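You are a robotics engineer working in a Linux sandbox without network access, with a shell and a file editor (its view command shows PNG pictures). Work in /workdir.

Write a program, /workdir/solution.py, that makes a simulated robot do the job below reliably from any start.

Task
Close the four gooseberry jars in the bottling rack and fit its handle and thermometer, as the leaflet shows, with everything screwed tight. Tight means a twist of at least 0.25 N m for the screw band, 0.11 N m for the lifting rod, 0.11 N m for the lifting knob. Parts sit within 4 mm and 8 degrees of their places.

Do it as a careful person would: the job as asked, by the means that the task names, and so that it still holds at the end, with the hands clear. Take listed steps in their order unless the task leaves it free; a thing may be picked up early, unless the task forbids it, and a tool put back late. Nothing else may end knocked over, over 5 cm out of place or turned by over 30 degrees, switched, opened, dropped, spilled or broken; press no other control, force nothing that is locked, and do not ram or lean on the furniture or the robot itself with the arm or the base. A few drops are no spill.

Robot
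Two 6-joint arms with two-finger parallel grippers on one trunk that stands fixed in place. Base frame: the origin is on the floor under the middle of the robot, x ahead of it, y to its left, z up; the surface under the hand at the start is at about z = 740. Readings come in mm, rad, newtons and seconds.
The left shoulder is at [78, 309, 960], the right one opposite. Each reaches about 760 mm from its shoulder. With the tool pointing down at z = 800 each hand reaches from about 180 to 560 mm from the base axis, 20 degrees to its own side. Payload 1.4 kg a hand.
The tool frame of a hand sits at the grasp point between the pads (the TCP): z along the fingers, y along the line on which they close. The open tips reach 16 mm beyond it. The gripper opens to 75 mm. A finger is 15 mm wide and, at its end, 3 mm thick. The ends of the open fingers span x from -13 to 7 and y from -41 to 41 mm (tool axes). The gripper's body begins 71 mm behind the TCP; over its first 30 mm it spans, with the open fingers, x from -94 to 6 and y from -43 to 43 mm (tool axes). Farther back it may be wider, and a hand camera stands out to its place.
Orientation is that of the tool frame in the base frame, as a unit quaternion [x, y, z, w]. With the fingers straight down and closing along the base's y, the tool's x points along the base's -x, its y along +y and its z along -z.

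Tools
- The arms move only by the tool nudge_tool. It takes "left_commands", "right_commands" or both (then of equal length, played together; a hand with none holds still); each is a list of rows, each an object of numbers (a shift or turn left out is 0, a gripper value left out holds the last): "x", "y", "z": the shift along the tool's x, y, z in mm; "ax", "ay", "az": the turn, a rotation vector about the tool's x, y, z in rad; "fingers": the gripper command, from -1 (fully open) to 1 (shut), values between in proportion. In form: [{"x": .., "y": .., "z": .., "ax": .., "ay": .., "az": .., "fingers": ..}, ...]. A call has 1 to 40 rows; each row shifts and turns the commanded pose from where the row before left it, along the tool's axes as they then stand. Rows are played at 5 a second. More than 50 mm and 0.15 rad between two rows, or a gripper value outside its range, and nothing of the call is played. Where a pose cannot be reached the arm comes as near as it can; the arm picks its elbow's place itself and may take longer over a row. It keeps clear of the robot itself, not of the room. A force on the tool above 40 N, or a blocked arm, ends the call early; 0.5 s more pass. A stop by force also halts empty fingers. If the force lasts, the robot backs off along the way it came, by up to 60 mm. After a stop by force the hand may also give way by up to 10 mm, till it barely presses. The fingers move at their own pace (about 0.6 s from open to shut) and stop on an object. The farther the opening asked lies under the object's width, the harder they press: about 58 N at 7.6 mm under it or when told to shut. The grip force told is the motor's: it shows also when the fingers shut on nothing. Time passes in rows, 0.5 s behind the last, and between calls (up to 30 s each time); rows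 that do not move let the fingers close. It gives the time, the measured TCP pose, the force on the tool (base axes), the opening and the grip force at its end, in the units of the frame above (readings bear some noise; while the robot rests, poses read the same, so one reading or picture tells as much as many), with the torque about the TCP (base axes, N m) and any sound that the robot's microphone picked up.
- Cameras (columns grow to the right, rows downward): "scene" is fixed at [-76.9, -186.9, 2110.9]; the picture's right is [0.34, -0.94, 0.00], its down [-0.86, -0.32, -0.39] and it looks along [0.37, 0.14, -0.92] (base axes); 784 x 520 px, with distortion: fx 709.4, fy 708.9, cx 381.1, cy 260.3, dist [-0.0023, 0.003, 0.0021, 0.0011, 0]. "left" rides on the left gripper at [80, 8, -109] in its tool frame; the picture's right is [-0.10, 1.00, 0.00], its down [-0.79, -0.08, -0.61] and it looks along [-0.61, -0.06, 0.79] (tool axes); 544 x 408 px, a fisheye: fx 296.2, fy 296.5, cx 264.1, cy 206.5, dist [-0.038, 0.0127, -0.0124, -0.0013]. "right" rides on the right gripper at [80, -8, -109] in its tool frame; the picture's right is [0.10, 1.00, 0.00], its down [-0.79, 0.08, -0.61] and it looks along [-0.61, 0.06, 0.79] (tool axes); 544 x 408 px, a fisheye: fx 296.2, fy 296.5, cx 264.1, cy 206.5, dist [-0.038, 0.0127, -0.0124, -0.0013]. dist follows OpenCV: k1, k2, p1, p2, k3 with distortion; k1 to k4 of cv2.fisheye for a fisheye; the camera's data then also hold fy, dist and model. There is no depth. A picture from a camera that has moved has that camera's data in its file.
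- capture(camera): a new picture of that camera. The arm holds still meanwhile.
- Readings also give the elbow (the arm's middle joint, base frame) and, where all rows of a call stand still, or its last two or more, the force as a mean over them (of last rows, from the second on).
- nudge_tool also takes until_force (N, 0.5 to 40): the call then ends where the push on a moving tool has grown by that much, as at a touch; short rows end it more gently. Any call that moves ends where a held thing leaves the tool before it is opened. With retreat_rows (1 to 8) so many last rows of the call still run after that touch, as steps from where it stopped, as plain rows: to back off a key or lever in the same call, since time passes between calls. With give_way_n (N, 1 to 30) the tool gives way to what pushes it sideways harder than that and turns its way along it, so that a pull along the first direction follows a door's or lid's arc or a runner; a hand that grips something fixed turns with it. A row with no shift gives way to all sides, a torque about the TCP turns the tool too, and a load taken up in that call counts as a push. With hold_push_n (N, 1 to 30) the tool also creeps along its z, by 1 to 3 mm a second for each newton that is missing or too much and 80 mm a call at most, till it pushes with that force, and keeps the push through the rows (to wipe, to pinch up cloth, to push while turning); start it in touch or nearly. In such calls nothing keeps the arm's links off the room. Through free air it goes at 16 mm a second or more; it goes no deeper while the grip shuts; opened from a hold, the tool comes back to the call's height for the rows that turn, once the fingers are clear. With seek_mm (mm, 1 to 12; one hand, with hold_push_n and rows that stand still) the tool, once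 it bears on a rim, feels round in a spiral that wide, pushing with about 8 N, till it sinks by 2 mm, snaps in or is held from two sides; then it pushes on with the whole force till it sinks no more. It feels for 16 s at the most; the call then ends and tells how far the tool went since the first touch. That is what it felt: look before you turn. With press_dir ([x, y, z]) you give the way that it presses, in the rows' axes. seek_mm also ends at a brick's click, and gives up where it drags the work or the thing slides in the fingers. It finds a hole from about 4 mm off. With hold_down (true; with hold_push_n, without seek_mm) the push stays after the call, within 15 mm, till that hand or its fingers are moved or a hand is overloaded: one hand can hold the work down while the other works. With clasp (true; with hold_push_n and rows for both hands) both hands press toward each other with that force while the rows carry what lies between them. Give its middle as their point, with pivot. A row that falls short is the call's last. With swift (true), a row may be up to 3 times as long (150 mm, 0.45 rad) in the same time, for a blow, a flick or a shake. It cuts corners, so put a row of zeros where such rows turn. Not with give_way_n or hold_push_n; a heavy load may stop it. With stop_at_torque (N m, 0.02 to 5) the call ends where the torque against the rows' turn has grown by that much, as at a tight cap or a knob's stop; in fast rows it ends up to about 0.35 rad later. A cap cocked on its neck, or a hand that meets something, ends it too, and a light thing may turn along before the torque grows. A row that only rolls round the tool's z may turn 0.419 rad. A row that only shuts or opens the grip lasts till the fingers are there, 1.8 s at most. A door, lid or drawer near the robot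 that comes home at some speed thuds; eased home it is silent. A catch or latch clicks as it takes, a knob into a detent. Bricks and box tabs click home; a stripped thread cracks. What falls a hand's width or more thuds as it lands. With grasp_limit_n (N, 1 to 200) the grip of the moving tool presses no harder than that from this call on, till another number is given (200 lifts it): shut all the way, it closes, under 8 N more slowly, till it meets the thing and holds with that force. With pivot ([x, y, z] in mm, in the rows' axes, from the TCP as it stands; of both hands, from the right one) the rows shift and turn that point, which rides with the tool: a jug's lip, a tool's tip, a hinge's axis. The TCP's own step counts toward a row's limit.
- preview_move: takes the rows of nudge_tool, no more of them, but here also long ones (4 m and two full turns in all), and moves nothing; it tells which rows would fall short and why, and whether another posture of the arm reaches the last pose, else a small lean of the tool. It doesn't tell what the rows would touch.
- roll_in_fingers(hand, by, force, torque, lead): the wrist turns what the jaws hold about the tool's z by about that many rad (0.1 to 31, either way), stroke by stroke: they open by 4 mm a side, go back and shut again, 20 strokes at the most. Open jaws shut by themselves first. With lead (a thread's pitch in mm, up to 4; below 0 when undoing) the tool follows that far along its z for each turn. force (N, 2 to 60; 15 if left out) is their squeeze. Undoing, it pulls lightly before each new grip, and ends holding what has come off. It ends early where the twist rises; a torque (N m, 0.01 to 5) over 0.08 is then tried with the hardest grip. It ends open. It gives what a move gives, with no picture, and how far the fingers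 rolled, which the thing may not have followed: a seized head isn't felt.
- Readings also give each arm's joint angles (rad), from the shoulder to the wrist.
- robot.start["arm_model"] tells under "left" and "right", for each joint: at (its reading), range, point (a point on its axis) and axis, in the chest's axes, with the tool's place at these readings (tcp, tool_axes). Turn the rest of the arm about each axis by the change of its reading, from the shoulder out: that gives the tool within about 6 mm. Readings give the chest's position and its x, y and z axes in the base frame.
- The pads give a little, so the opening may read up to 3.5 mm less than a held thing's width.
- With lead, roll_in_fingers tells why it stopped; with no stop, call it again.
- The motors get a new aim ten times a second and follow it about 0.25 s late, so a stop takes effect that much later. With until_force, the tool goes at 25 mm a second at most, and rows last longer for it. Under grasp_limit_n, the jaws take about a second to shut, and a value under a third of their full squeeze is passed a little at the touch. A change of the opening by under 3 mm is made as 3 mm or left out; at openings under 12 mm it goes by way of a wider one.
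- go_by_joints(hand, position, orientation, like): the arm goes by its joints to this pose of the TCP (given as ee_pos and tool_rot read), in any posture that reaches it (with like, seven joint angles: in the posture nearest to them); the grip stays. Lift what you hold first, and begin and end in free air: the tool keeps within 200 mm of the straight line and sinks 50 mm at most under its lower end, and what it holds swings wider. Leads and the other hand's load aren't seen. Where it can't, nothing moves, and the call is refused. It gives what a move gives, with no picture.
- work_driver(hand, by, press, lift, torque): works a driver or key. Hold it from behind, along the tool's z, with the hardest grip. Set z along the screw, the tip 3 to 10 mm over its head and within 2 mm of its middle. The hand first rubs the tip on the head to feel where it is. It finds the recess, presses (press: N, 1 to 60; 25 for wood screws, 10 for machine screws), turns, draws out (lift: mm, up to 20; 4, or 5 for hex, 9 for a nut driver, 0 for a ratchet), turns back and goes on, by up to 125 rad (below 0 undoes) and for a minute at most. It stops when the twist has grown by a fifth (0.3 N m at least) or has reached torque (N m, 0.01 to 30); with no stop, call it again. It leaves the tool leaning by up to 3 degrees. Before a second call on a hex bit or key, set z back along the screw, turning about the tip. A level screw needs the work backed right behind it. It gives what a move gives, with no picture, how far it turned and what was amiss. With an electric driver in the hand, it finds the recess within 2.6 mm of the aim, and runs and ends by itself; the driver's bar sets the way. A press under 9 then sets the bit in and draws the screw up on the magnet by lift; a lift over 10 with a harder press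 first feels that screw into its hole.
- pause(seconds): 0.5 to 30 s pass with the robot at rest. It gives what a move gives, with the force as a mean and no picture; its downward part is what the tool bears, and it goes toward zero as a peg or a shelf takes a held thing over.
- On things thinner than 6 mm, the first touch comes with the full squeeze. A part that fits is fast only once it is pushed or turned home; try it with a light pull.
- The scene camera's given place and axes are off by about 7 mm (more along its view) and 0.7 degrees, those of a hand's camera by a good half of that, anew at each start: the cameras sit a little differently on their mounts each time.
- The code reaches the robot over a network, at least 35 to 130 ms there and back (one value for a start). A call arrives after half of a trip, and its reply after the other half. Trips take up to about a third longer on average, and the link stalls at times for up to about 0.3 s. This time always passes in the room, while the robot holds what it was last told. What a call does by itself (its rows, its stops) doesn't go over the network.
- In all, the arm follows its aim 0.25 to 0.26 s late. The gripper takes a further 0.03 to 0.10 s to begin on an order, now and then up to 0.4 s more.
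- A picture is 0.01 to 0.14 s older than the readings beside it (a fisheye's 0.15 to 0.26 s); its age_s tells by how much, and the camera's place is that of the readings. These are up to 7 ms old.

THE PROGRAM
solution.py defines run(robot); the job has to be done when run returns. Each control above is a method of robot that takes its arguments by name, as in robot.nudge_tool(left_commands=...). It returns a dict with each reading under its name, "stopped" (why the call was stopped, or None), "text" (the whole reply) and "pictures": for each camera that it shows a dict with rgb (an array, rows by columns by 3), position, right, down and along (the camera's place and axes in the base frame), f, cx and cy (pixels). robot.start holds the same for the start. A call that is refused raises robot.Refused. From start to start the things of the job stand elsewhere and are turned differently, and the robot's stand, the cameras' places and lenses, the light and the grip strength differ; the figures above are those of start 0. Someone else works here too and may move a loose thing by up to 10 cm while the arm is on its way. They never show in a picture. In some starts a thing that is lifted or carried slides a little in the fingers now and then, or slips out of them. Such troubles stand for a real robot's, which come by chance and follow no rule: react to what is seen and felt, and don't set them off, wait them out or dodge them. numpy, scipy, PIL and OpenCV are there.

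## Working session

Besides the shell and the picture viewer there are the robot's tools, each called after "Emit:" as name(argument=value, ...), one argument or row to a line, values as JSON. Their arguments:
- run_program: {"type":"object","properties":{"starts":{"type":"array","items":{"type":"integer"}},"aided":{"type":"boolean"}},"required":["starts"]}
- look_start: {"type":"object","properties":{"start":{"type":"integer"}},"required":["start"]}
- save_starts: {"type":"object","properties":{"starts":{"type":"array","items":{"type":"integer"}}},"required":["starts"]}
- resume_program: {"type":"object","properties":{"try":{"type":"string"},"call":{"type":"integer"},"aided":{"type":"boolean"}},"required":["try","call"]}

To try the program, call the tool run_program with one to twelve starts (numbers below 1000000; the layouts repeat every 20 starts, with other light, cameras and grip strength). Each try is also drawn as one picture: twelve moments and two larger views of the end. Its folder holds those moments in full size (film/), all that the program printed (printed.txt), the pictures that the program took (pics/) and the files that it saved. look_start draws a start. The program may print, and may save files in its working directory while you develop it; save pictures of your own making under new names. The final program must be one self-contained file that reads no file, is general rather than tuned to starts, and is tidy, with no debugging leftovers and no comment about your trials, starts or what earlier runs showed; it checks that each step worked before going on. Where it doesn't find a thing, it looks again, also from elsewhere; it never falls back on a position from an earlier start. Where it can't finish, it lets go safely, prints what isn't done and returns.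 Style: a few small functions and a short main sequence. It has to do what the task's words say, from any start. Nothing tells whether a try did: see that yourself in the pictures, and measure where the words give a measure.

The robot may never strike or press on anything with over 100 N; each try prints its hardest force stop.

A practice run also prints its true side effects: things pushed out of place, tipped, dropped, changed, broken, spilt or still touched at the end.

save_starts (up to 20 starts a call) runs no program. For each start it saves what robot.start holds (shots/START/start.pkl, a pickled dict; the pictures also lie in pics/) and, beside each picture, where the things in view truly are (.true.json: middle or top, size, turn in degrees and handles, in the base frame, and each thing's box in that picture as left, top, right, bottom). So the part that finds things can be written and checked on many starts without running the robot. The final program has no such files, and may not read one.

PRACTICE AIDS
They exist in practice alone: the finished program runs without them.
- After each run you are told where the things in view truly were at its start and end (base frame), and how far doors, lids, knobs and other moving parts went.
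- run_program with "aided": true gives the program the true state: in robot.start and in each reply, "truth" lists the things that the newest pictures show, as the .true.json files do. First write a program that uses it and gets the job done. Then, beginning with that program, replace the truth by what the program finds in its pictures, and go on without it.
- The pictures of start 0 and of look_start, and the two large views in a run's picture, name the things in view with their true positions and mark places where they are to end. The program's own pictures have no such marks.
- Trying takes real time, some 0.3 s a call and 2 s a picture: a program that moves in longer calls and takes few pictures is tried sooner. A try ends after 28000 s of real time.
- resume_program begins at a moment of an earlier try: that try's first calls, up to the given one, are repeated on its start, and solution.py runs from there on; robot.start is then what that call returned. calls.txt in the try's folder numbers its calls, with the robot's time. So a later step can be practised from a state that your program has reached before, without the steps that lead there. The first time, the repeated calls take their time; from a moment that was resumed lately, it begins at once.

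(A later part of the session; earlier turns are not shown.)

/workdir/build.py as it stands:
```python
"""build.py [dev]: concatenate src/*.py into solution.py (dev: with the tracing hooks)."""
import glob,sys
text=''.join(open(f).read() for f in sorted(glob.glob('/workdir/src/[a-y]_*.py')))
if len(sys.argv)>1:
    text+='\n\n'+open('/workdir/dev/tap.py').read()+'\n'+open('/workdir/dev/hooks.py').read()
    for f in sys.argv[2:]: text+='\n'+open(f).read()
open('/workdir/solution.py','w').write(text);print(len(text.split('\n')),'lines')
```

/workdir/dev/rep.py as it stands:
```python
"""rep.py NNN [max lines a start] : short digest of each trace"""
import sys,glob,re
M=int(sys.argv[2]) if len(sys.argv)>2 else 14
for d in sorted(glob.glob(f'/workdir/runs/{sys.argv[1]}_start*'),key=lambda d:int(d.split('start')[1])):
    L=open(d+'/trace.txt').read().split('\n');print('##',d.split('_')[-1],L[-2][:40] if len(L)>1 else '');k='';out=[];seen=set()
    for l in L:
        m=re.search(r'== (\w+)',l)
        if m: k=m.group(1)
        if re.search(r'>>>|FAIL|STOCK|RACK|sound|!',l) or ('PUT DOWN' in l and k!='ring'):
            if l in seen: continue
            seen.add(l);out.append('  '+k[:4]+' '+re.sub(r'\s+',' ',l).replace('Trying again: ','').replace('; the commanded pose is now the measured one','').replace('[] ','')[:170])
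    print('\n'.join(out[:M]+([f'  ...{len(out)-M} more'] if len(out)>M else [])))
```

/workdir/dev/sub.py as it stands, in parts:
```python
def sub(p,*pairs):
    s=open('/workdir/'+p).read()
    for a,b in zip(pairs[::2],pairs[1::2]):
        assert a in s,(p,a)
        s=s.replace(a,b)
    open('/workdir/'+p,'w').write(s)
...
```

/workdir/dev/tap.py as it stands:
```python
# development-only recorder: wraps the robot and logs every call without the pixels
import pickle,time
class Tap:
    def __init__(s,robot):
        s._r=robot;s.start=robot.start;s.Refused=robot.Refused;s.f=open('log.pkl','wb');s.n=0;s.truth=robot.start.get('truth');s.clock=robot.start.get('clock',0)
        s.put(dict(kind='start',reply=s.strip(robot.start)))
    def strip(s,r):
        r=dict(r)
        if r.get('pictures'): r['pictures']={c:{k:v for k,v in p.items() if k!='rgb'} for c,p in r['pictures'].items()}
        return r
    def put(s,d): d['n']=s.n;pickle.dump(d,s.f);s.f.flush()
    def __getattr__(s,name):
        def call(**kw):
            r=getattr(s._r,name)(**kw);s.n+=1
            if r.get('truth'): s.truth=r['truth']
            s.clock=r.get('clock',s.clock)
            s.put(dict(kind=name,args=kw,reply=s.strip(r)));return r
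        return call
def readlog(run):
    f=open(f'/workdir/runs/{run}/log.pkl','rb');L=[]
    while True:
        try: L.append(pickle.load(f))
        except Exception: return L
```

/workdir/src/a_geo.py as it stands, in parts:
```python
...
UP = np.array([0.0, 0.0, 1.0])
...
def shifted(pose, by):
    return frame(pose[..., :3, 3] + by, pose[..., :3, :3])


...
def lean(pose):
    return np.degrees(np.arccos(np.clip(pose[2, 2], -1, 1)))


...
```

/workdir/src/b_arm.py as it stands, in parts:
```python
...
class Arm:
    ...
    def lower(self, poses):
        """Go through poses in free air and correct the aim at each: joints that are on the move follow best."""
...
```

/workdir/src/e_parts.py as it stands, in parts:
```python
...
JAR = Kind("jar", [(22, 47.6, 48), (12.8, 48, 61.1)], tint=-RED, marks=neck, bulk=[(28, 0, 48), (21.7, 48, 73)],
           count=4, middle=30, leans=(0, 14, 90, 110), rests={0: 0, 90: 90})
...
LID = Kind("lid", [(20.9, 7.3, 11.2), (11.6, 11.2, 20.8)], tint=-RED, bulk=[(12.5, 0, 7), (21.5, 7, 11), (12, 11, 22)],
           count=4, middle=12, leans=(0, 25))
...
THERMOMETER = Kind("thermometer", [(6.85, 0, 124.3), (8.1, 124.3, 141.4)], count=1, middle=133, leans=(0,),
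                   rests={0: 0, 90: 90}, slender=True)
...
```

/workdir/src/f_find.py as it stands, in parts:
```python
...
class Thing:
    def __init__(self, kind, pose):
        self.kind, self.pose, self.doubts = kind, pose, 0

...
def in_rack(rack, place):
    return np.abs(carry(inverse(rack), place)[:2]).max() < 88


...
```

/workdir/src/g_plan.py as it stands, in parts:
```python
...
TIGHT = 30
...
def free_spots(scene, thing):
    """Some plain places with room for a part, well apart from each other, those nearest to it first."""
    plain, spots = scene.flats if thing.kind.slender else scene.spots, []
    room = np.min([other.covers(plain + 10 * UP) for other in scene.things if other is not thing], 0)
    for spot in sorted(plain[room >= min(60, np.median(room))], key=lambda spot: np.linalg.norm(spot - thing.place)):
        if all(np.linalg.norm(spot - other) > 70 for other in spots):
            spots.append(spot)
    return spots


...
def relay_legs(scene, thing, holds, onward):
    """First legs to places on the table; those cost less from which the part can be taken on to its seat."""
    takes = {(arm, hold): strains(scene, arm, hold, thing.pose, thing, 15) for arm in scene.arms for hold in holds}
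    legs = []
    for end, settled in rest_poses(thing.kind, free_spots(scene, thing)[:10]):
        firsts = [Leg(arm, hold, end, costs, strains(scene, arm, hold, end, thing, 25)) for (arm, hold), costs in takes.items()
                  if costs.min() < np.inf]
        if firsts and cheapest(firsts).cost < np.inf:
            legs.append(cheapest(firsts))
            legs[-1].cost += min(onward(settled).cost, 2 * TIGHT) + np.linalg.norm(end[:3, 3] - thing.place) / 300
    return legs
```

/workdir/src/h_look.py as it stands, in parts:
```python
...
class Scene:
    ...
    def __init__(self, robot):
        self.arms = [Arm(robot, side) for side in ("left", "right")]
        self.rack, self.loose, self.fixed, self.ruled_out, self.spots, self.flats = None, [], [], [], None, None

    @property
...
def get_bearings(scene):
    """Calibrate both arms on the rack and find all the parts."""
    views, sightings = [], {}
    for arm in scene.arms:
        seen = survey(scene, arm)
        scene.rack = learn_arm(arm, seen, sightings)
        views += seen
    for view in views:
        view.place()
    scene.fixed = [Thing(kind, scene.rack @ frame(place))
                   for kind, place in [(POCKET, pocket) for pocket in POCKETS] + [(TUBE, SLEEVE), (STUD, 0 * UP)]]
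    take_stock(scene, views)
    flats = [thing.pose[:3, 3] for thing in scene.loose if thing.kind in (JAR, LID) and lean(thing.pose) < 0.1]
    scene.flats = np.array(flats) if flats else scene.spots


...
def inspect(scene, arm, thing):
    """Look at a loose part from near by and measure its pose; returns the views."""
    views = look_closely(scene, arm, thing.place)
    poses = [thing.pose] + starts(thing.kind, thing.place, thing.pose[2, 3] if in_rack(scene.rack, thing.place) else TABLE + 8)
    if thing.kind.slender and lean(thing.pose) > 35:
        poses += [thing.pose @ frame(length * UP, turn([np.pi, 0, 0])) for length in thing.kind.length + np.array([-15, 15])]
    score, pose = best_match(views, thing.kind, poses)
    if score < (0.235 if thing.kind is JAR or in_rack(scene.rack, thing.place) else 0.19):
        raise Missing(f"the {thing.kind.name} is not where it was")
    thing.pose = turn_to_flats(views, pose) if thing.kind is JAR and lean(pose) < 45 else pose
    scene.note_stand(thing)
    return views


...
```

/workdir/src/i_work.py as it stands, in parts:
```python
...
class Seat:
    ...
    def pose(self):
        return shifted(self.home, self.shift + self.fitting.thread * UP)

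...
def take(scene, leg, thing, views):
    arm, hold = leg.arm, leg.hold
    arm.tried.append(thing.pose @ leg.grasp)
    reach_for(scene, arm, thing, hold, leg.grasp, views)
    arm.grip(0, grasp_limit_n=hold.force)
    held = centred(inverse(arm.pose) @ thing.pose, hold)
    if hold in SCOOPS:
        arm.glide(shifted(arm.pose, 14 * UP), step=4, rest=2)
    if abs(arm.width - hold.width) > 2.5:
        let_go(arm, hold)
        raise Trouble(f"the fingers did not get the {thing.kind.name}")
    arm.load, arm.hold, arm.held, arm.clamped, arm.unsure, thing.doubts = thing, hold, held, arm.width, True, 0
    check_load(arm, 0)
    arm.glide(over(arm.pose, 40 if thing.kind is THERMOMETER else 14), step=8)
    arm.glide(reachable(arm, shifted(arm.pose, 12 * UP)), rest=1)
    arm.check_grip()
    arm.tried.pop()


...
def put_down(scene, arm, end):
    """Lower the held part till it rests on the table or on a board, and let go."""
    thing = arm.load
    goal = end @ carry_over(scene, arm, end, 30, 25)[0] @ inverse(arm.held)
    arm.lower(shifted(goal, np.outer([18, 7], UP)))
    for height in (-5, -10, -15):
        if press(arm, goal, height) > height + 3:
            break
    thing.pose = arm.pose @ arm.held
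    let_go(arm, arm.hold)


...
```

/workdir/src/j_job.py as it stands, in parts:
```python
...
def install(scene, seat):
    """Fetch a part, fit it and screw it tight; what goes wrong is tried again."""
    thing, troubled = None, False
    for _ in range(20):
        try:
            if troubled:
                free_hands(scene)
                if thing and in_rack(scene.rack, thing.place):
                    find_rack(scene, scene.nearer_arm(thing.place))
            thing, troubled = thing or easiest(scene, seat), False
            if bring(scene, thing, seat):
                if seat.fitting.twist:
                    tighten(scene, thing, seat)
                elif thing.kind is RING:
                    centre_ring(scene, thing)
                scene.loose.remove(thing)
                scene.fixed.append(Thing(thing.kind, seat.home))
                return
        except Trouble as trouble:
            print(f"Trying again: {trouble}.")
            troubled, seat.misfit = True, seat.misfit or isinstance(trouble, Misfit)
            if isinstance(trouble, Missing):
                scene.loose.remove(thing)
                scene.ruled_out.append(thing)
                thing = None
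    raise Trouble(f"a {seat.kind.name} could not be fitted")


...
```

```bash
cd /workdir && cp -r src /tmp/src_063 && cat > /tmp/a.py <<'EOF'
from sub import *
sub('src/h_look.py',
'''    if score < (0.235 if thing.kind is JAR or in_rack(scene.rack, thing.place) else 0.19):
''','''    least = 0.235 if thing.kind is JAR or in_rack(scene.rack, thing.place) else 0.19
    if score < (0.31 if thing.kind is THERMOMETER and lean(pose) > 45 else least):  # any straight edge looks a little like it
''',
'''        self.rack, self.loose, self.fixed, self.ruled_out, self.spots, self.flats = None, [], [], [], None, None
''','''        self.rack = self.spots = self.flats = None
        self.loose, self.fixed, self.ruled_out, self.blocked = [], [], [], []
''',
'''    flats = [thing.pose[:3, 3] for thing in scene.loose if thing.kind in (JAR, LID) and lean(thing.pose) < 0.1]
    scene.flats = np.array(flats) if flats else scene.spots
''','''    scene.flats = [thing.pose[:3, 3] for thing in scene.loose if thing.kind in (JAR, LID) and lean(thing.pose) < 0.1]
''')
sub('src/g_plan.py',
'''    plain, spots = scene.flats if thing.kind.slender else scene.spots, []
''','''    flats, plain = ([spot for spot in some if all(np.hypot(*(spot - other)[:2]) > 45 for other in scene.blocked)]
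                    for some in (scene.flats, scene.spots))
    plain, spots = np.array(thing.kind.slender and flats or plain or scene.spots), []
''',
'''            legs[-1].cost += min(onward(settled).cost, 2 * TIGHT) + np.linalg.norm(end[:3, 3] - thing.place) / 300
''','''            wobbly = thing.kind.slender and lean(end) < 45
            legs[-1].cost += min(onward(settled).cost, 2 * TIGHT) + np.linalg.norm(end[:3, 3] - thing.place) / 300 + 20 * wobbly
''')
sub('src/i_work.py',
'''    arm.lower(shifted(goal, np.outer([18, 7], UP)))
    for height in (-5, -10, -15):''','''    scene.blocked.append(end[:3, 3])
    arm.lower(shifted(goal, np.outer([18, 7], UP)))
    scene.blocked.pop()
    for height in (-5, -10, -15):''',
'''arm.load, arm.hold, arm.held, arm.clamped, arm.unsure, thing.doubts = thing, hold, held, arm.width, True, 0
''','''arm.load, arm.hold, arm.held, arm.clamped, arm.unsure = thing, hold, held, arm.width, True
    thing.doubts = thing.troubles = 0
''')
sub('src/f_find.py','self.kind, self.pose, self.doubts = kind, pose, 0','self.kind, self.pose, self.doubts, self.troubles = kind, pose, 0, 0')
sub('src/j_job.py',
'''            if isinstance(trouble, Missing):
                scene.loose.remove(thing)''','''            if thing and not in_rack(scene.rack, thing.place) and all(arm.load is not thing for arm in scene.arms):
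                thing.troubles += 1
            if isinstance(trouble, Missing) or thing and thing.troubles > 4:
                scene.loose.remove(thing)''')
EOF
dev/py /tmp/a.py && python build.py && python -c "import solution" && cat src/a_geo.py | head -60
```

```text
2008 lines
import copy
import functools
import itertools

import cv2
import numpy as np
from scipy.ndimage import maximum_filter
from scipy.optimize import least_squares
from scipy.spatial.transform import Rotation

TABLE = 740.0
BOARD = TABLE + 10
PUCK_TOP = BOARD + 12
UP = np.array([0.0, 0.0, 1.0])


class Trouble(Exception):
    """A step did not work."""


class Blocked(Trouble):
    """The hand, or what it holds, did not get down to where it should."""


# ---------------------------------------------------------------- geometry

def unit(v):
    return v / (np.linalg.norm(v, axis=-1, keepdims=True) + 1e-12)


def turn(vector):
    """Rotation matrix of a rotation vector."""
    return cv2.Rodrigues(np.asarray(vector, float))[0]


def turn_of(matrix):
    """Rotation vector of a rotation matrix."""
    return Rotation.from_matrix(matrix[:3, :3]).as_rotvec()


def frame(place=(0, 0, 0), axes=np.eye(3)):
    """One pose or many, from places and axes."""
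    pose = np.zeros(np.broadcast_shapes(np.shape(place)[:-1], np.shape(axes)[:-2]) + (4, 4))
    pose[..., :3, :3], pose[..., :3, 3], pose[..., 3, 3] = axes, place, 1
    return pose


def spin(degrees):
    return turn([0, 0, np.radians(degrees)])


def carry(pose, points):
    return np.asarray(points, float) @ pose[:3, :3].T + pose[:3, 3]


def inverse(pose):
    return frame(-pose[:3, :3].T @ pose[:3, 3], pose[:3, :3].T)


def shifted(pose, by):
```

```bash
cd /workdir && ls runs | grep -E '^05[0-9]|^060' | awk -F_ '{a[$1]=a[$1]" "$2} END{for(k in a) print k,a[k]}' | sort | sed 's/start//g' | tail -8; df -h /workdir | tail -1; python build.py dev
```

```text
053  0 15 2
054  40 41 43 45 48 49 53 54 55 57
055  41
056  41
057  41
058  41
059  20 22 26 27 30 31 34 35 36 53
060  20 21 22 23 28 32 34 37 39 53
/dev/vda        252G  9.9G   72G  13% /
2185 lines
```

Emit:
run_program(
  starts=[64,65,66,67,69,70,71,75,76,78],
  aided=true,
)

```text
start 64: the program ran to its end; ended at 2546 s after 1520 calls; force stops 0; side effects: none; picture: runs/064_start64/film.png
truly, at the start (base frame, mm): bottling rack middle [410.0, 50.0, 765.0], turned -90.0 degrees; gooseberry jar middle [439.0, -321.0, 776.0], turned -50.0 degrees; rubber ring middle [285.0, 235.0, 764.0], turned -90.0 degrees; glass lid middle [255.0, 94.0, 751.0], turned 39.0 degrees; gooseberry jar middle [616.0, -123.0, 776.0], turned -180.0 degrees; rubber ring middle [360.0, 235.0, 764.0], turned -90.0 degrees; glass lid middle [360.0, 310.0, 761.0], turned -90.0 degrees; gooseberry jar middle [316.0, -339.0, 776.0], turned -113.0 degrees; rubber ring middle [435.0, 235.0, 764.0], turned -90.0 degrees; glass lid middle [435.0, 310.0, 761.0], turned -90.0 degrees; gooseberry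 jar middle [552.0, 40.0, 776.0], turned -106.0 degrees; rubber ring middle [510.0, 235.0, 764.0], turned -90.0 degrees; glass lid middle [546.0, 456.0, 751.0], turned 119.0 degrees; bottling thermometer middle [510.0, 385.0, 821.0], turned -90.0 degrees; screw band middle [263.0, -27.0, 750.0], turned -57.0 degrees; screw band middle [355.0, -251.0, 760.0], turned -83.0 degrees
truly, at the end (base frame, mm): bottling rack middle [410.0, 50.0, 765.0], turned -90.0 degrees; gooseberry jar middle [457.0, 3.0, 784.0], turned 32.0 degrees; glass lid middle [362.0, 4.0, 824.0], turned 22.0 degrees; gooseberry jar middle [362.0, 96.0, 784.0], turned -151.0 degrees; rubber ring middle [362.0, 4.0, 820.0], turned -136.0 degrees; glass lid middle [362.0, 96.0, 824.0], turned -107.0 degrees; gooseberry jar middle [362.0, 3.0, 784.0], turned -91.0 degrees; rubber ring middle [457.0, 98.0, 820.0], turned -142.0 degrees; glass lid middle [457.0, 98.0, 824.0], turned -113.0 degrees; gooseberry jar middle [457.0, 98.0, 784.0], turned -149.0 degrees; rubber ring middle [458.0, 3.0, 820.0], turned -83.0 degrees; glass lid middle [457.0, 3.0, 824.0], turned 70.0 degrees; bottling thermometer middle [486.0, 50.0, 819.0], turned -135.0 degrees; screw band middle [362.0, 96.0, 817.0], turned 82.0 degrees; screw band middle [362.0, 3.0, 817.0], turned 123.0 degrees; screw band middle [457.0, 3.0, 817.0], turned 120.0 degrees

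start 65: the program ran to its end; ended at 2346 s after 1234 calls; force stops 0; side effects: none; picture: runs/064_start65/film.png
truly, at the start (base frame, mm): bottling rack middle [461.0, -135.0, 765.0], turned -88.0 degrees; gooseberry jar middle [330.0, -337.0, 786.0], turned -82.0 degrees; rubber ring middle [335.0, 35.0, 764.0], turned -90.0 degrees; glass lid middle [512.0, 253.0, 751.0], turned 22.0 degrees; gooseberry jar middle [305.0, -124.0, 776.0], turned -68.0 degrees; rubber ring middle [410.0, 35.0, 764.0], turned -90.0 degrees; glass lid middle [410.0, 110.0, 761.0], turned -90.0 degrees; gooseberry jar middle [514.0, -294.0, 786.0], turned 71.0 degrees; rubber ring middle [485.0, 35.0, 764.0], turned -90.0 degrees; glass lid middle [485.0, 110.0, 761.0], turned -90.0 degrees; gooseberry jar middle [648.0, -309.0, 776.0], turned -10.0 degrees; rubber ring middle [560.0, 35.0, 764.0], turned -90.0 degrees; glass lid middle [603.0, -35.0, 751.0], turned -167.0 degrees; bottling thermometer middle [560.0, 185.0, 821.0], turned -90.0 degrees; screw band middle [329.0, -514.0, 750.0], turned 116.0 degrees; screw band middle [410.0, -433.0, 760.0], turned -90.0 degrees
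truly, at the end (base frame, mm): bottling rack middle [461.0, -136.0, 765.0], turned -88.0 degrees; gooseberry jar middle [505.0, -87.0, 784.0], turned -29.0 degrees; rubber ring middle [507.0, -181.0, 820.0], turned -121.0 degrees; glass lid middle [415.0, -186.0, 824.0], turned -18.0 degrees; gooseberry jar middle [415.0, -185.0, 784.0], turned -89.0 degrees; rubber ring middle [506.0, -87.0, 820.0], turned -67.0 degrees; glass lid middle [507.0, -181.0, 824.0], turned -88.0 degrees; gooseberry jar middle [508.0, -181.0, 784.0], turned 151.0 degrees; rubber ring middle [414.0, -185.0, 820.0], turned -108.0 degrees; glass lid middle [505.0, -88.0, 824.0], turned -107.0 degrees; gooseberry jar middle [413.0, -91.0, 784.0], turned -30.0 degrees; rubber ring middle [412.0, -91.0, 820.0], turned -140.0 degrees; glass lid middle [412.0, -91.0, 824.0], turned -143.0 degrees; bottling thermometer middle [538.0, -133.0, 819.0], turned -114.0 degrees; screw band middle [508.0, -181.0, 817.0], turned -17.0 degrees; screw band middle [415.0, -185.0, 817.0], turned 126.0 degrees

start 66: the program ran to its end; ended at 2452 s after 1256 calls; force stops 0; side effects: none; picture: runs/064_start66/film.png
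truly, at the start (base frame, mm): bottling rack middle [476.0, 139.0, 765.0], turned -97.0 degrees; gooseberry jar middle [304.0, 224.0, 776.0], turned -103.0 degrees; rubber ring middle [335.0, 335.0, 764.0], turned -90.0 degrees; glass lid middle [350.0, 477.0, 761.0], turned 23.0 degrees; gooseberry jar middle [380.0, -225.0, 776.0], turned -105.0 degrees; rubber ring middle [410.0, 335.0, 764.0], turned -90.0 degrees; glass lid middle [410.0, 410.0, 761.0], turned -90.0 degrees; gooseberry jar middle [514.0, -20.0, 786.0], turned -34.0 degrees; rubber ring middle [485.0, 335.0, 764.0], turned -90.0 degrees; glass lid middle [485.0, 410.0, 761.0], turned -90.0 degrees; gooseberry jar middle [580.0, -223.0, 776.0], turned -125.0 degrees; rubber ring middle [560.0, 335.0, 764.0], turned -90.0 degrees; glass lid middle [489.0, 525.0, 761.0], turned 140.0 degrees; bottling thermometer middle [560.0, 485.0, 821.0], turned -90.0 degrees; screw band middle [330.0, -133.0, 760.0], turned -90.0 degrees; screw band middle [410.0, -133.0, 760.0], turned -90.0 degrees
truly, at the end (base frame, mm): bottling rack middle [449.0, 201.0, 765.0], turned -64.0 degrees; gooseberry jar middle [512.0, 179.0, 784.0], turned -124.0 degrees; rubber ring middle [511.0, 180.0, 820.0], turned -26.0 degrees; glass lid middle [386.0, 224.0, 824.0], turned -40.0 degrees; gooseberry jar middle [385.0, 223.0, 784.0], turned -3.0 degrees; rubber ring middle [470.0, 264.0, 820.0], turned -126.0 degrees; gooseberry jar middle [471.0, 265.0, 784.0], turned 56.0 degrees; glass lid middle [511.0, 180.0, 824.0], turned -116.0 degrees; rubber ring middle [386.0, 222.0, 820.0], turned -101.0 degrees; glass lid middle [470.0, 265.0, 824.0], turned 100.0 degrees; bottling thermometer middle [471.0, 228.0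, 793.0], turned -61.0 degrees; screw band middle [471.0, 265.0, 817.0], turned 142.0 degrees; screw band middle [512.0, 179.0, 817.0], turned 145.0 degrees; screw band middle [385.0, 223.0, 817.0], turned 138.0 degrees; lifting rod middle [449.0, 201.0, 821.0], turned -107.0 degrees; lifting knob middle [594.0, 610.0, 756.0], turned -135.0 degrees

start 67: the program ran to its end; ended at 2310 s after 1347 calls; force stops 0; side effects: none; picture: runs/064_start67/film.png
truly, at the start (base frame, mm): bottling rack middle [509.0, 61.0, 765.0], turned -86.0 degrees; gooseberry jar middle [380.0, -137.0, 786.0], turned -82.0 degrees; rubber ring middle [385.0, 235.0, 764.0], turned -90.0 degrees; glass lid middle [652.0, 317.0, 761.0], turned -133.0 degrees; gooseberry jar middle [510.0, -36.0, 773.0], turned -1.0 degrees; rubber ring middle [460.0, 235.0, 764.0], turned -90.0 degrees; glass lid middle [460.0, 310.0, 761.0], turned -90.0 degrees; gooseberry jar middle [716.0, -142.0, 776.0], turned 46.0 degrees; rubber ring middle [535.0, 235.0, 764.0], turned -90.0 degrees; glass lid middle [535.0, 310.0, 761.0], turned -90.0 degrees; gooseberry jar middle [620.0, -137.0, 786.0], turned -90.0 degrees; rubber ring middle [610.0, 235.0, 764.0], turned -90.0 degrees; glass lid middle [671.0, 459.0, 751.0], turned 66.0 degrees; bottling thermometer middle [610.0, 385.0, 821.0], turned -90.0 degrees; screw band middle [359.0, -11.0, 750.0], turned 42.0 degrees; screw band middle [460.0, -233.0, 760.0], turned -90.0 degrees
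truly, at the end (base frame, mm): bottling rack middle [509.0, 61.0, 765.0], turned -86.0 degrees; gooseberry jar middle [552.0, 111.0, 784.0], turned -87.0 degrees; rubber ring middle [558.0, 19.0, 820.0], turned -130.0 degrees; glass lid middle [466.0, 10.0, 824.0], turned 171.0 degrees; gooseberry jar middle [559.0, 19.0, 784.0], turned -145.0 degrees; rubber ring middle [552.0, 110.0, 820.0], turned -95.0 degrees; glass lid middle [553.0, 111.0, 824.0], turned -64.0 degrees; gooseberry jar middle [782.0, -159.0, 776.0], turned 48.0 degrees; rubber ring middle [465.0, 11.0, 820.0], turned -105.0 degrees; glass lid middle [559.0, 19.0, 824.0], turned -122.0 degrees; gooseberry jar middle [465.0, 10.0, 784.0], turned -27.0 degrees; rubber ring middle [610.0, 235.0, 764.0], turned -90.0 degrees; glass lid middle [671.0, 459.0, 751.0], turned 66.0 degrees; bottling thermometer middle [584.0, 67.0, 819.0], turned -87.0 degrees; screw band middle [559.0, 19.0, 817.0], turned -126.0 degrees; screw band middle [465.0, 10.0, 817.0], turned 104.0 degrees

start 69: the program ran to its end; ended at 3662 s after 2369 calls; force stops 0; side effects: none; picture: runs/064_start69/film.png
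truly, at the start (base frame, mm): bottling rack middle [440.0, 59.0, 765.0], turned -103.0 degrees; gooseberry jar middle [494.0, -106.0, 786.0], turned 134.0 degrees; rubber ring middle [335.0, 235.0, 764.0], turned -90.0 degrees; glass lid middle [313.0, 443.0, 755.0], turned -100.0 degrees; gooseberry jar middle [605.0, -59.0, 776.0], turned -102.0 degrees; rubber ring middle [410.0, 235.0, 764.0], turned -90.0 degrees; glass lid middle [410.0, 310.0, 761.0], turned -90.0 degrees; gooseberry jar middle [624.0, -149.0, 782.0], turned -136.0 degrees; rubber ring middle [485.0, 235.0, 764.0], turned -90.0 degrees; glass lid middle [485.0, 310.0, 761.0], turned -90.0 degrees; gooseberry jar middle [499.0, -314.0, 780.0], turned 121.0 degrees; rubber ring middle [560.0, 235.0, 764.0], turned -90.0 degrees; glass lid middle [544.0, 481.0, 751.0], turned 104.0 degrees; bottling thermometer middle [560.0, 385.0, 821.0], turned -90.0 degrees; screw band middle [315.0, -247.0, 760.0], turned 148.0 degrees; screw band middle [410.0, -233.0, 760.0], turned -90.0 degrees
truly, at the end (base frame, mm): bottling rack middle [440.0, 59.0, 765.0], turned -103.0 degrees; gooseberry jar middle [496.0, 94.0, 784.0], turned 136.0 degrees; rubber ring middle [474.0, 3.0, 820.0], turned -110.0 degrees; glass lid middle [313.0, 443.0, 755.0], turned -100.0 degrees; gooseberry jar middle [383.0, 23.0, 784.0], turned -103.0 degrees; rubber ring middle [496.0, 95.0, 820.0], turned -95.0 degrees; glass lid middle [384.0, 23.0, 824.0], turned -93.0 degrees; gooseberry jar middle [405.0, 115.0, 784.0], turned -103.0 degrees; rubber ring middle [383.0, 23.0, 820.0], turned -179.0 degrees; glass lid middle [495.0, 95.0, 824.0], turned -110.0 degrees; gooseberry jar middle [475.0, 3.0, 784.0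], turned -163.0 degrees; rubber ring middle [593.0, 238.0, 760.0], turned 177.0 degrees; glass lid middle [474.0, 2.0, 824.0], turned 49.0 degrees; bottling thermometer middle [530.0, 8.0, 766.0], turned -124.0 degrees; screw band middle [383.0, 23.0, 817.0], turned -7.0 degrees; screw band middle [410.0, -234.0, 760.0], turned -90.0 degrees

start 70: the program ran to its end; ended at 2192 s after 1139 calls; force stops 0; side effects: none; picture: runs/064_start70/film.png
truly, at the start (base frame, mm): bottling rack middle [448.0, -35.0, 765.0], turned -93.0 degrees; gooseberry jar middle [310.0, -426.0, 776.0], turned 86.0 degrees; rubber ring middle [335.0, 135.0, 764.0], turned -90.0 degrees; glass lid middle [605.0, 44.0, 751.0], turned -141.0 degrees; gooseberry jar middle [607.0, -75.0, 776.0], turned 99.0 degrees; rubber ring middle [410.0, 135.0, 764.0], turned -90.0 degrees; glass lid middle [410.0, 210.0, 761.0], turned -90.0 degrees; gooseberry jar middle [490.0, -237.0, 786.0], turned -70.0 degrees; rubber ring middle [485.0, 135.0, 764.0], turned -90.0 degrees; glass lid middle [485.0, 210.0, 761.0], turned -90.0 degrees; gooseberry jar middle [618.0, -181.0, 782.0], turned 113.0 degrees; rubber ring middle [560.0, 135.0, 764.0], turned -90.0 degrees; glass lid middle [620.0, 347.0, 751.0], turned 117.0 degrees; bottling thermometer middle [560.0, 285.0, 821.0], turned -90.0 degrees; screw band middle [397.0, -206.0, 760.0], turned -24.0 degrees; screw band middle [410.0, -333.0, 760.0], turned -90.0 degrees
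truly, at the end (base frame, mm): bottling rack middle [448.0, -35.0, 765.0], turned -93.0 degrees; gooseberry jar middle [496.0, 9.0, 784.0], turned 145.0 degrees; rubber ring middle [492.0, -85.0, 820.0], turned -177.0 degrees; glass lid middle [403.0, 14.0, 824.0], turned -152.0 degrees; gooseberry jar middle [403.0, 14.0, 784.0], turned 87.0 degrees; rubber ring middle [497.0, 9.0, 820.0], turned -123.0 degrees; glass lid middle [496.0, 8.0, 824.0], turned -69.0 degrees; gooseberry jar middle [493.0, -85.0, 784.0], turned -33.0 degrees; rubber ring middle [398.0, -81.0, 820.0], turned -63.0 degrees; glass lid middle [492.0, -86.0, 824.0], turned -122.0 degrees; gooseberry jar middle [398.0, -80.0, 784.0], turned 144.0 degrees; rubber ring middle [404.0, 15.0, 820.0], turned -153.0 degrees; glass lid middle [398.0, -81.0, 824.0], turned 56.0 degrees; bottling thermometer middle [524.0, -40.0, 819.0], turned -131.0 degrees; screw band middle [398.0, -80.0, 817.0], turned 159.0 degrees; screw band middle [403.0, 14.0, 817.0], turned 130.0 degrees

start 71: the program ran to its end; ended at 2711 s after 1597 calls; force stops 0; side effects: none; picture: runs/064_start71/film.png
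truly, at the start (base frame, mm): bottling rack middle [516.0, -75.0, 765.0], turned -84.0 degrees; gooseberry jar middle [664.0, -138.0, 776.0], turned 0.0 degrees; rubber ring middle [391.0, 108.0, 764.0], turned -84.0 degrees; glass lid middle [395.0, 329.0, 751.0], turned -74.0 degrees; gooseberry jar middle [349.0, -415.0, 786.0], turned 10.0 degrees; rubber ring middle [466.0, 117.0, 764.0], turned -84.0 degrees; glass lid middle [457.0, 191.0, 761.0], turned -84.0 degrees; gooseberry jar middle [391.0, -284.0, 786.0], turned 24.0 degrees; rubber ring middle [540.0, 125.0, 764.0], turned -84.0 degrees; glass lid middle [532.0, 200.0, 761.0], turned -84.0 degrees; gooseberry jar middle [353.0, -164.0, 776.0], turned -18.0 degrees; rubber ring middle [615.0, 134.0, 764.0], turned -84.0 degrees; glass lid middle [339.0, 221.0, 761.0], turned -84.0 degrees; bottling thermometer middle [598.0, 283.0, 821.0], turned -84.0 degrees; screw band middle [639.0, -458.0, 750.0], turned 16.0 degrees; screw band middle [457.0, -397.0, 760.0], turned -85.0 degrees
truly, at the end (base frame, mm): bottling rack middle [516.0, -75.0, 765.0], turned -84.0 degrees; gooseberry jar middle [464.0, -34.0, 784.0], turned -24.0 degrees; glass lid middle [558.0, -23.0, 824.0], turned -114.0 degrees; gooseberry jar middle [558.0, -23.0, 784.0], turned 36.0 degrees; rubber ring middle [566.0, -116.0, 823.0], turned -172.0 degrees; glass lid middle [458.0, 191.0, 761.0], turned -83.0 degrees; gooseberry jar middle [567.0, -116.0, 784.0], turned 36.0 degrees; rubber ring middle [558.0, -22.0, 820.0], turned -71.0 degrees; glass lid middle [472.0, -126.0, 824.0], turned -120.0 degrees; gooseberry jar middle [473.0, -126.0, 784.0], turned -22.0 degrees; rubber ring middle [472.0, -126.0, 820.0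], turned -118.0 degrees; glass lid middle [566.0, -116.0, 828.0], turned -116.0 degrees; bottling thermometer middle [592.0, -67.0, 819.0], turned -103.0 degrees; screw band middle [639.0, -458.0, 750.0], turned 16.0 degrees; screw band middle [567.0, -116.0, 820.0], turned 24.0 degrees; screw band middle [473.0, -126.0, 817.0], turned 117.0 degrees

start 75: the program ran to its end; ended at 2602 s after 1382 calls; force stops 0; side effects: none; picture: runs/064_start75/film.png
truly, at the start (base frame, mm): bottling rack middle [519.0, 62.0, 765.0], turned -101.0 degrees; gooseberry jar middle [451.0, -124.0, 786.0], turned -41.0 degrees; rubber ring middle [384.0, 254.0, 764.0], turned -87.0 degrees; glass lid middle [394.0, 378.0, 761.0], turned -4.0 degrees; gooseberry jar middle [558.0, -155.0, 786.0], turned 107.0 degrees; rubber ring middle [459.0, 258.0, 764.0], turned -87.0 degrees; glass lid middle [455.0, 333.0, 761.0], turned -87.0 degrees; gooseberry jar middle [646.0, -73.0, 783.0], turned 177.0 degrees; rubber ring middle [534.0, 262.0, 764.0], turned -87.0 degrees; glass lid middle [530.0, 337.0, 761.0], turned -87.0 degrees; gooseberry jar middle [549.0, -314.0, 776.0], turned 133.0 degrees; rubber ring middle [609.0, 265.0, 764.0], turned -87.0 degrees; glass lid middle [662.0, 363.0, 752.0], turned -76.0 degrees; bottling thermometer middle [602.0, 415.0, 821.0], turned -87.0 degrees; screw band middle [360.0, -308.0, 756.0], turned 165.0 degrees; screw band middle [463.0, -239.0, 760.0], turned -86.0 degrees
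truly, at the end (base frame, mm): bottling rack middle [519.0, 62.0, 765.0], turned -101.0 degrees; gooseberry jar middle [574.0, 99.0, 784.0], turned 20.0 degrees; rubber ring middle [556.0, 7.0, 820.0], turned -131.0 degrees; glass lid middle [573.0, 100.0, 824.0], turned -58.0 degrees; gooseberry jar middle [464.0, 26.0, 784.0], turned 139.0 degrees; glass lid middle [464.0, 27.0, 824.0], turned -90.0 degrees; gooseberry jar middle [481.0, 116.0, 784.0], turned 138.0 degrees; rubber ring middle [464.0, 26.0, 820.0], turned -122.0 degrees; glass lid middle [556.0, 8.0, 824.0], turned -123.0 degrees; gooseberry jar middle [557.0, 7.0, 784.0], turned -163.0 degrees; rubber ring middle [481.0, 117.0, 820.0], turned -131.0 degrees; glass lid middle [482.0, 117.0, 824.0], turned -135.0 degrees; bottling thermometer middle [594.0, 48.0, 819.0], turned -117.0 degrees; screw band middle [464.0, 26.0, 817.0], turned 54.0 degrees; screw band middle [557.0, 7.0, 817.0], turned 95.0 degrees; screw band middle [574.0, 99.0, 817.0], turned 129.0 degrees

start 76: the program ran to its end; ended at 1886 s after 1062 calls; force stops 0; side effects: none; picture: runs/064_start76/film.png
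truly, at the start (base frame, mm): bottling rack middle [511.0, -197.0, 765.0], turned -88.0 degrees; gooseberry jar middle [446.0, -582.0, 776.0], turned -54.0 degrees; rubber ring middle [385.0, -15.0, 764.0], turned -90.0 degrees; glass lid middle [651.0, -148.0, 751.0], turned -98.0 degrees; gooseberry jar middle [481.0, -355.0, 786.0], turned -84.0 degrees; rubber ring middle [460.0, -15.0, 764.0], turned -90.0 degrees; glass lid middle [460.0, 60.0, 761.0], turned -90.0 degrees; gooseberry jar middle [693.0, -376.0, 776.0], turned 173.0 degrees; rubber ring middle [535.0, -15.0, 764.0], turned -90.0 degrees; glass lid middle [535.0, 60.0, 761.0], turned -90.0 degrees; gooseberry jar middle [361.0, -211.0, 776.0], turned 135.0 degrees; rubber ring middle [610.0, -15.0, 764.0], turned -90.0 degrees; glass lid middle [603.0, 216.0, 751.0], turned -144.0 degrees; bottling thermometer middle [610.0, 135.0, 821.0], turned -90.0 degrees; screw band middle [679.0, -554.0, 750.0], turned -19.0 degrees; screw band middle [460.0, -483.0, 760.0], turned -90.0 degrees
truly, at the end (base frame, mm): bottling rack middle [511.0, -197.0, 765.0], turned -88.0 degrees; gooseberry jar middle [465.0, -246.0, 784.0], turned -31.0 degrees; rubber ring middle [559.0, -241.0, 820.0], turned -68.0 degrees; glass lid middle [464.0, -247.0, 824.0], turned -67.0 degrees; gooseberry jar middle [559.0, -242.0, 784.0], turned -29.0 degrees; rubber ring middle [555.0, -148.0, 820.0], turned -80.0 degrees; glass lid middle [555.0, -148.0, 824.0], turned -73.0 degrees; gooseberry jar middle [462.0, -153.0, 784.0], turned 152.0 degrees; rubber ring middle [464.0, -246.0, 820.0], turned -159.0 degrees; glass lid middle [558.0, -241.0, 824.0], turned -116.0 degrees; gooseberry jar middle [556.0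, -147.0, 784.0], turned 152.0 degrees; rubber ring middle [462.0, -153.0, 820.0], turned -103.0 degrees; glass lid middle [461.0, -154.0, 824.0], turned 165.0 degrees; bottling thermometer middle [586.0, -194.0, 819.0], turned -118.0 degrees; screw band middle [462.0, -153.0, 817.0], turned 20.0 degrees; screw band middle [559.0, -242.0, 817.0], turned 110.0 degrees

start 78: the program ran to its end; ended at 2102 s after 1235 calls; force stops 0; side effects: none; picture: runs/064_start78/film.png
truly, at the start (base frame, mm): bottling rack middle [467.0, -28.0, 765.0], turned -88.0 degrees; gooseberry jar middle [308.0, -170.0, 781.0], turned 126.0 degrees; rubber ring middle [335.0, 135.0, 764.0], turned -90.0 degrees; glass lid middle [329.0, 376.0, 751.0], turned 54.0 degrees; gooseberry jar middle [449.0, -213.0, 786.0], turned 1.0 degrees; rubber ring middle [410.0, 135.0, 764.0], turned -90.0 degrees; glass lid middle [410.0, 210.0, 761.0], turned -90.0 degrees; gooseberry jar middle [621.0, -414.0, 776.0], turned 101.0 degrees; rubber ring middle [485.0, 135.0, 764.0], turned -90.0 degrees; glass lid middle [485.0, 210.0, 761.0], turned -90.0 degrees; gooseberry jar middle [627.0, -257.0, 782.0], turned 138.0 degrees; rubber ring middle [560.0, 135.0, 764.0], turned -90.0 degrees; glass lid middle [604.0, 34.0, 751.0], turned -110.0 degrees; bottling thermometer middle [560.0, 285.0, 821.0], turned -90.0 degrees; screw band middle [299.0, -315.0, 760.0], turned -4.0 degrees; screw band middle [410.0, -342.0, 760.0], turned -89.0 degrees
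truly, at the end (base frame, mm): bottling rack middle [467.0, -28.0, 765.0], turned -88.0 degrees; gooseberry jar middle [515.0, -73.0, 784.0], turned 153.0 degrees; rubber ring middle [515.0, -73.0, 820.0], turned 152.0 degrees; glass lid middle [513.0, 19.0, 824.0], turned 9.0 degrees; gooseberry jar middle [513.0, 20.0, 784.0], turned 31.0 degrees; rubber ring middle [513.0, 19.0, 820.0], turned -84.0 degrees; glass lid middle [422.0, -78.0, 824.0], turned -139.0 degrees; gooseberry jar middle [423.0, -77.0, 784.0], turned 150.0 degrees; rubber ring middle [422.0, -78.0, 820.0], turned -130.0 degrees; glass lid middle [515.0, -74.0, 824.0], turned -114.0 degrees; gooseberry jar middle [419.0, 16.0, 784.0], turned 151.0 degrees; rubber ring middle [419.0, 16.0, 820.0], turned -100.0 degrees; glass lid middle [419.0, 16.0, 824.0], turned -133.0 degrees; bottling thermometer middle [544.0, -26.0, 819.0], turned -126.0 degrees; screw band middle [423.0, -77.0, 817.0], turned -164.0 degrees; screw band middle [515.0, -73.0, 817.0], turned 122.0 degrees
```

```bash
cd /workdir && python dev/rep.py 064 16
```

```text
## start64 1520  2546 end cpu 271
  ring  206 408 >>> the ring is no longer under the hand.
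  ring  228 454 RACK found [0. 0. 0.][0. 0. 0.] [np.float64(0.34), np.float64(0.97), np.float64(0.57), np.float64(0.95)]
  lid  596 1020 >>> the lid does not go in.
  lid  607 1035 PUT DOWN lid [560. 119.9 750.1] lean 0
  lid  747 1197 >>> the lid does not go in.
  lid  758 1212 PUT DOWN lid [560.1 120.7 750.1] lean 0
  lid  900 1376 >>> the lid does not go in.
  lid  911 1391 PUT DOWN lid [558.1 119.7 748.8] lean 0
  knob 1519 2542 >>> All done.
## start65 1234  2346 end cpu 379
  ring  387 733 ! right stopped in row 6 (right hand): the held thing left the tool [390.6 14.5 812.7]
  ring  387 733 >>> the right hand was stopped on its way.
  ring  393 750 inspect FAIL ring [413.7 11.5 753. ] [0.11, array([411.5, 31.2, 757.9]), 28] 
  ring  393 750 >>> the ring is not where it was.
  ring  425 790 STOCK rin(494,31,30)
  knob 1018 1862 >>> the knob is no longer under the hand.
  knob 1022 1869 inspect FAIL knob [441.7 297.7 759.6] [0.16, array([443.1, 309.5, 743.7]), 66] 
  knob 1022 1869 >>> the knob is not where it was.
  knob 1079 2002 PUT DOWN knob [421.6 296.3 760.3] lean 105
  knob 1095 2055 ! left stopped in row 1 (left hand): the held thing left the tool [418.3 304.9 794.4]
  knob 1095 2055 >>> the left hand was stopped on its way.
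  knob 1233 2342 >>> All done.
## start66 1256  2452 end cpu 614
  jar  150 302 inspect FAIL jar [ 379.7 -222.7 769.6] [0.02, array([ 382.4, -194.7, 775. ]), 3] 
  jar  150 302 >>> the jar is not where it was.
  jar  184 343 STOCK jar(300,-253,0)
  ring  226 473 >>> the fingers did not get the ring.
  ring  307 616 >>> the fingers did not get the ring.
  ring  497 903 ! left stopped in row 2 (left hand): the held thing left the tool [434.9 196.3 821.2]
  band  817 1453 >>> the band does not seem to sit right.
  band  821 1460 RACK found [0. 0. 0.][0. 0. 0.] [np.float64(0.44), np.float64(0.98), np.float64(0.48), np.float64(0.97)]
  knob 1057 1935 >>> the left hand has met something on its way down.
  knob 1067 2004 >>> the left hand has met something on its way down.
  knob 1077 2075 >>> the left hand has met something on its way down.
  knob 1087 2146 >>> the left hand has met something on its way down.
  knob 1104 2228 >>> the fingers did not get the knob.
  knob 1156 2298 >>> the rack is not to be seen.
  knob 1161 2309 >>> the left hand has met something on its way down.
  knob 1166 2316 >>> the left hand has met something on its way down.
  ...17 more
## start67 1347  2310 end cpu 336
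  jar  89 227 PUT DOWN jar [360.5 80.6 778. ] lean 0
  jar  109 256 RACK found [0. 0. 0.][0. 0. 0.] [np.float64(0.28), np.float64(0.78), np.float64(0.48), np.float64(0.22)]
  jar  185 388 >>> the right hand has met something on its way down.
  jar  189 395 inspect FAIL jar [ 711. -140.2 766.6] [0.15, array([ 729.3, -148.8, 753. ]), 3] 
  jar  189 395 >>> the jar is not where it was.
  jar  223 437 STOCK jar(778,-154,0)
  jar  227 451 >>> no hand can take the jar.
  jar  231 459 >>> no hand can take the jar.
  jar  235 467 >>> no hand can take the jar.
  jar  239 474 >>> no hand can take the jar.
  jar  243 481 >>> no hand can take the jar.
  jar  277 524 STOCK 
  jar  277 524 >>> no jar is to be seen.
  jar  311 569 STOCK jar(780,-155,2)
  jar  315 583 >>> no hand can take the jar.
  jar  319 590 >>> no hand can take the jar.
  ...21 more
## start69 2369  3662 end cpu 602
  ring  330 626 >>> the fingers did not get the ring.
  ring  410 754 ! left stopped in row 5 (left hand): the held thing left the tool [548.3 206. 788.3]
  ring  413 757 >>> the fingers did not get the ring.
  ring  417 766 inspect FAIL ring [558.8 230.8 764.1] [0.12, array([562.4, 237.4, 750. ]), 0] 
  ring  417 766 >>> the ring is not where it was.
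  ring  449 801 STOCK 
  ring  449 801 >>> no ring is to be seen.
  ring  482 841 STOCK rin(364,448,0) the(558,385,0)
  ring  486 856 inspect FAIL ring [363.7 447.9 751.8] [0.03, array([361.2, 450. , 740. ]), 0] 
  ring  486 856 >>> the ring is not where it was.
  ring  519 892 STOCK 
  ring  519 892 >>> no ring is to be seen.
  ring  552 933 STOCK rin(363,447,0)
  ring  557 948 inspect FAIL ring [362.8 447.3 752. ] [0.03, array([365.6, 449.2, 733.3]), 18] 
  ring  557 948 >>> the ring is not where it was.
  ring  589 982 STOCK 
  ...90 more
## start70 1139  2192 end cpu 409
  jar  113 238 RACK found [0. 0. 0.][0. 0. 0.] [np.float64(0.83), np.float64(0.83), np.float64(0.42), np.float64(0.25)]
  jar  127 258 >>> the jar does not seem to sit right.
  jar  132 271 RACK found [0. 0. 0.][0. 0. 0.] [np.float64(0.38), np.float64(0.75), np.float64(0.28), np.float64(0.59)]
  jar  143 299 >>> the jar is no longer under the hand.
  ring  344 675 ! left stopped in row 2 (left hand): the held thing left the tool [475.6 174.4 798.5]
  ring  345 676 >>> the ring has slipped.
  knob 1009 1889 PUT DOWN knob [362.4 381.5 761.6] lean 105
  knob 1138 2187 >>> All done.
## start71 1597  2711 end cpu 453
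  ring  208 398 ! right stopped in row 16 (right hand): the held thing left the tool [560.3 -96.7 869.1]
  ring  208 398 >>> the right hand was stopped on its way.
  ring  213 406 RACK found [0. 0. 0.][0. 0. 0.] [np.float64(0.3), np.float64(0.93), np.float64(0.4), np.float64(0.35)]
  ring  217 413 inspect FAIL ring [ 567.1 -114.6 752. ] [0.08, array([ 569.9, -116.7, 762. ]), 0] truth[566.0, -118.0, 820.0]818.0 y-145.0 t0
  ring  217 413 >>> the ring is not where it was.
  ring  250 451 STOCK rin(685,125,51)
  ring  296 552 >>> the fingers did not get the ring.
  ring  315 574 ! right stopped in row 10 (right hand): the held thing left the tool [487.2 -22.2 867.6]
  ring  315 574 >>> the right hand was stopped on its way.
  ring  320 583 RACK found [0. 0. 0.][0. 0. 0.] [np.float64(0.32), np.float64(0.91), np.float64(0.34), np.float64(0.29)]
  ring  324 588 inspect FAIL ring [499.9 -36.4 752.1] [0.07, array([480.9, -30. , 744. ]), 27] 
  ring  324 588 >>> the ring is not where it was.
  ring  357 625 STOCK rin(429,29,0)
  ring  421 745 >>> the left hand has met something on its way down.
  ring  425 754 ! left stopped in row 3 (left hand): the held thing left the tool [512.4 301.4 781.5]
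  ring  546 960 inspect FAIL ring [685.4 124.6 762.9] [0.18, array([680.9, 120.5, 757.1]), 35] 
  ...41 more
## start75 1382  2602 end cpu 587
  jar  163 338 ! right stopped in row 7 (right hand): the held thing left the tool [590. -65.9 924.7]
  jar  163 338 >>> the right hand was stopped on its way.
  jar  168 346 inspect FAIL jar [591.9 -69.1 789.3] [0.2, array([595.8, -76.8, 798.6]), 116] 
  jar  168 346 >>> the jar is not where it was.
  jar  202 388 STOCK jar(625,-28,88)
  jar  217 452 ! right stopped in row 5 (right hand): the held thing left the tool [565.7 -43.2 858.2]
  jar  217 452 >>> the right hand was stopped on its way.
  jar  222 464 RACK found [0. 0. 0.][0. 0. 0.] [np.float64(0.32), np.float64(0.97), np.float64(0.4), np.float64(0.2)]
  jar  227 484 inspect FAIL jar [571. -36.5 778.3] [0.2, array([578.6, -49.1, 771.4]), 23] 
  jar  227 484 >>> the jar is not where it was.
  jar  260 524 STOCK 
  jar  260 524 >>> no jar is to be seen.
  jar  293 572 STOCK jar(598,-51,102)
  jar  317 649 PUT DOWN jar [377.3 77.5 770.2] lean 89
  jar  343 724 PUT DOWN jar [364.2 -2.6 776.5] lean 2
  jar  361 749 ! left stopped in row 4 (left hand): the held thing left the tool [361.3 6.4 858.5]
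  ...6 more
## start76 1062  1886 end cpu 212
  knob 1061 1882 >>> All done.
## start78 1235  2102 end cpu 235
  ring  235 404 >>> the fingers did not get the ring.
  ring  239 415 inspect FAIL ring [334.6 138.2 764.2] [0.11, array([334.9, 138.1, 754.2]), 15] 
  ring  239 415 >>> the ring is not where it was.
  ring  271 452 STOCK rin(278,126,15)
  knob 1234 2098 >>> All done.
```

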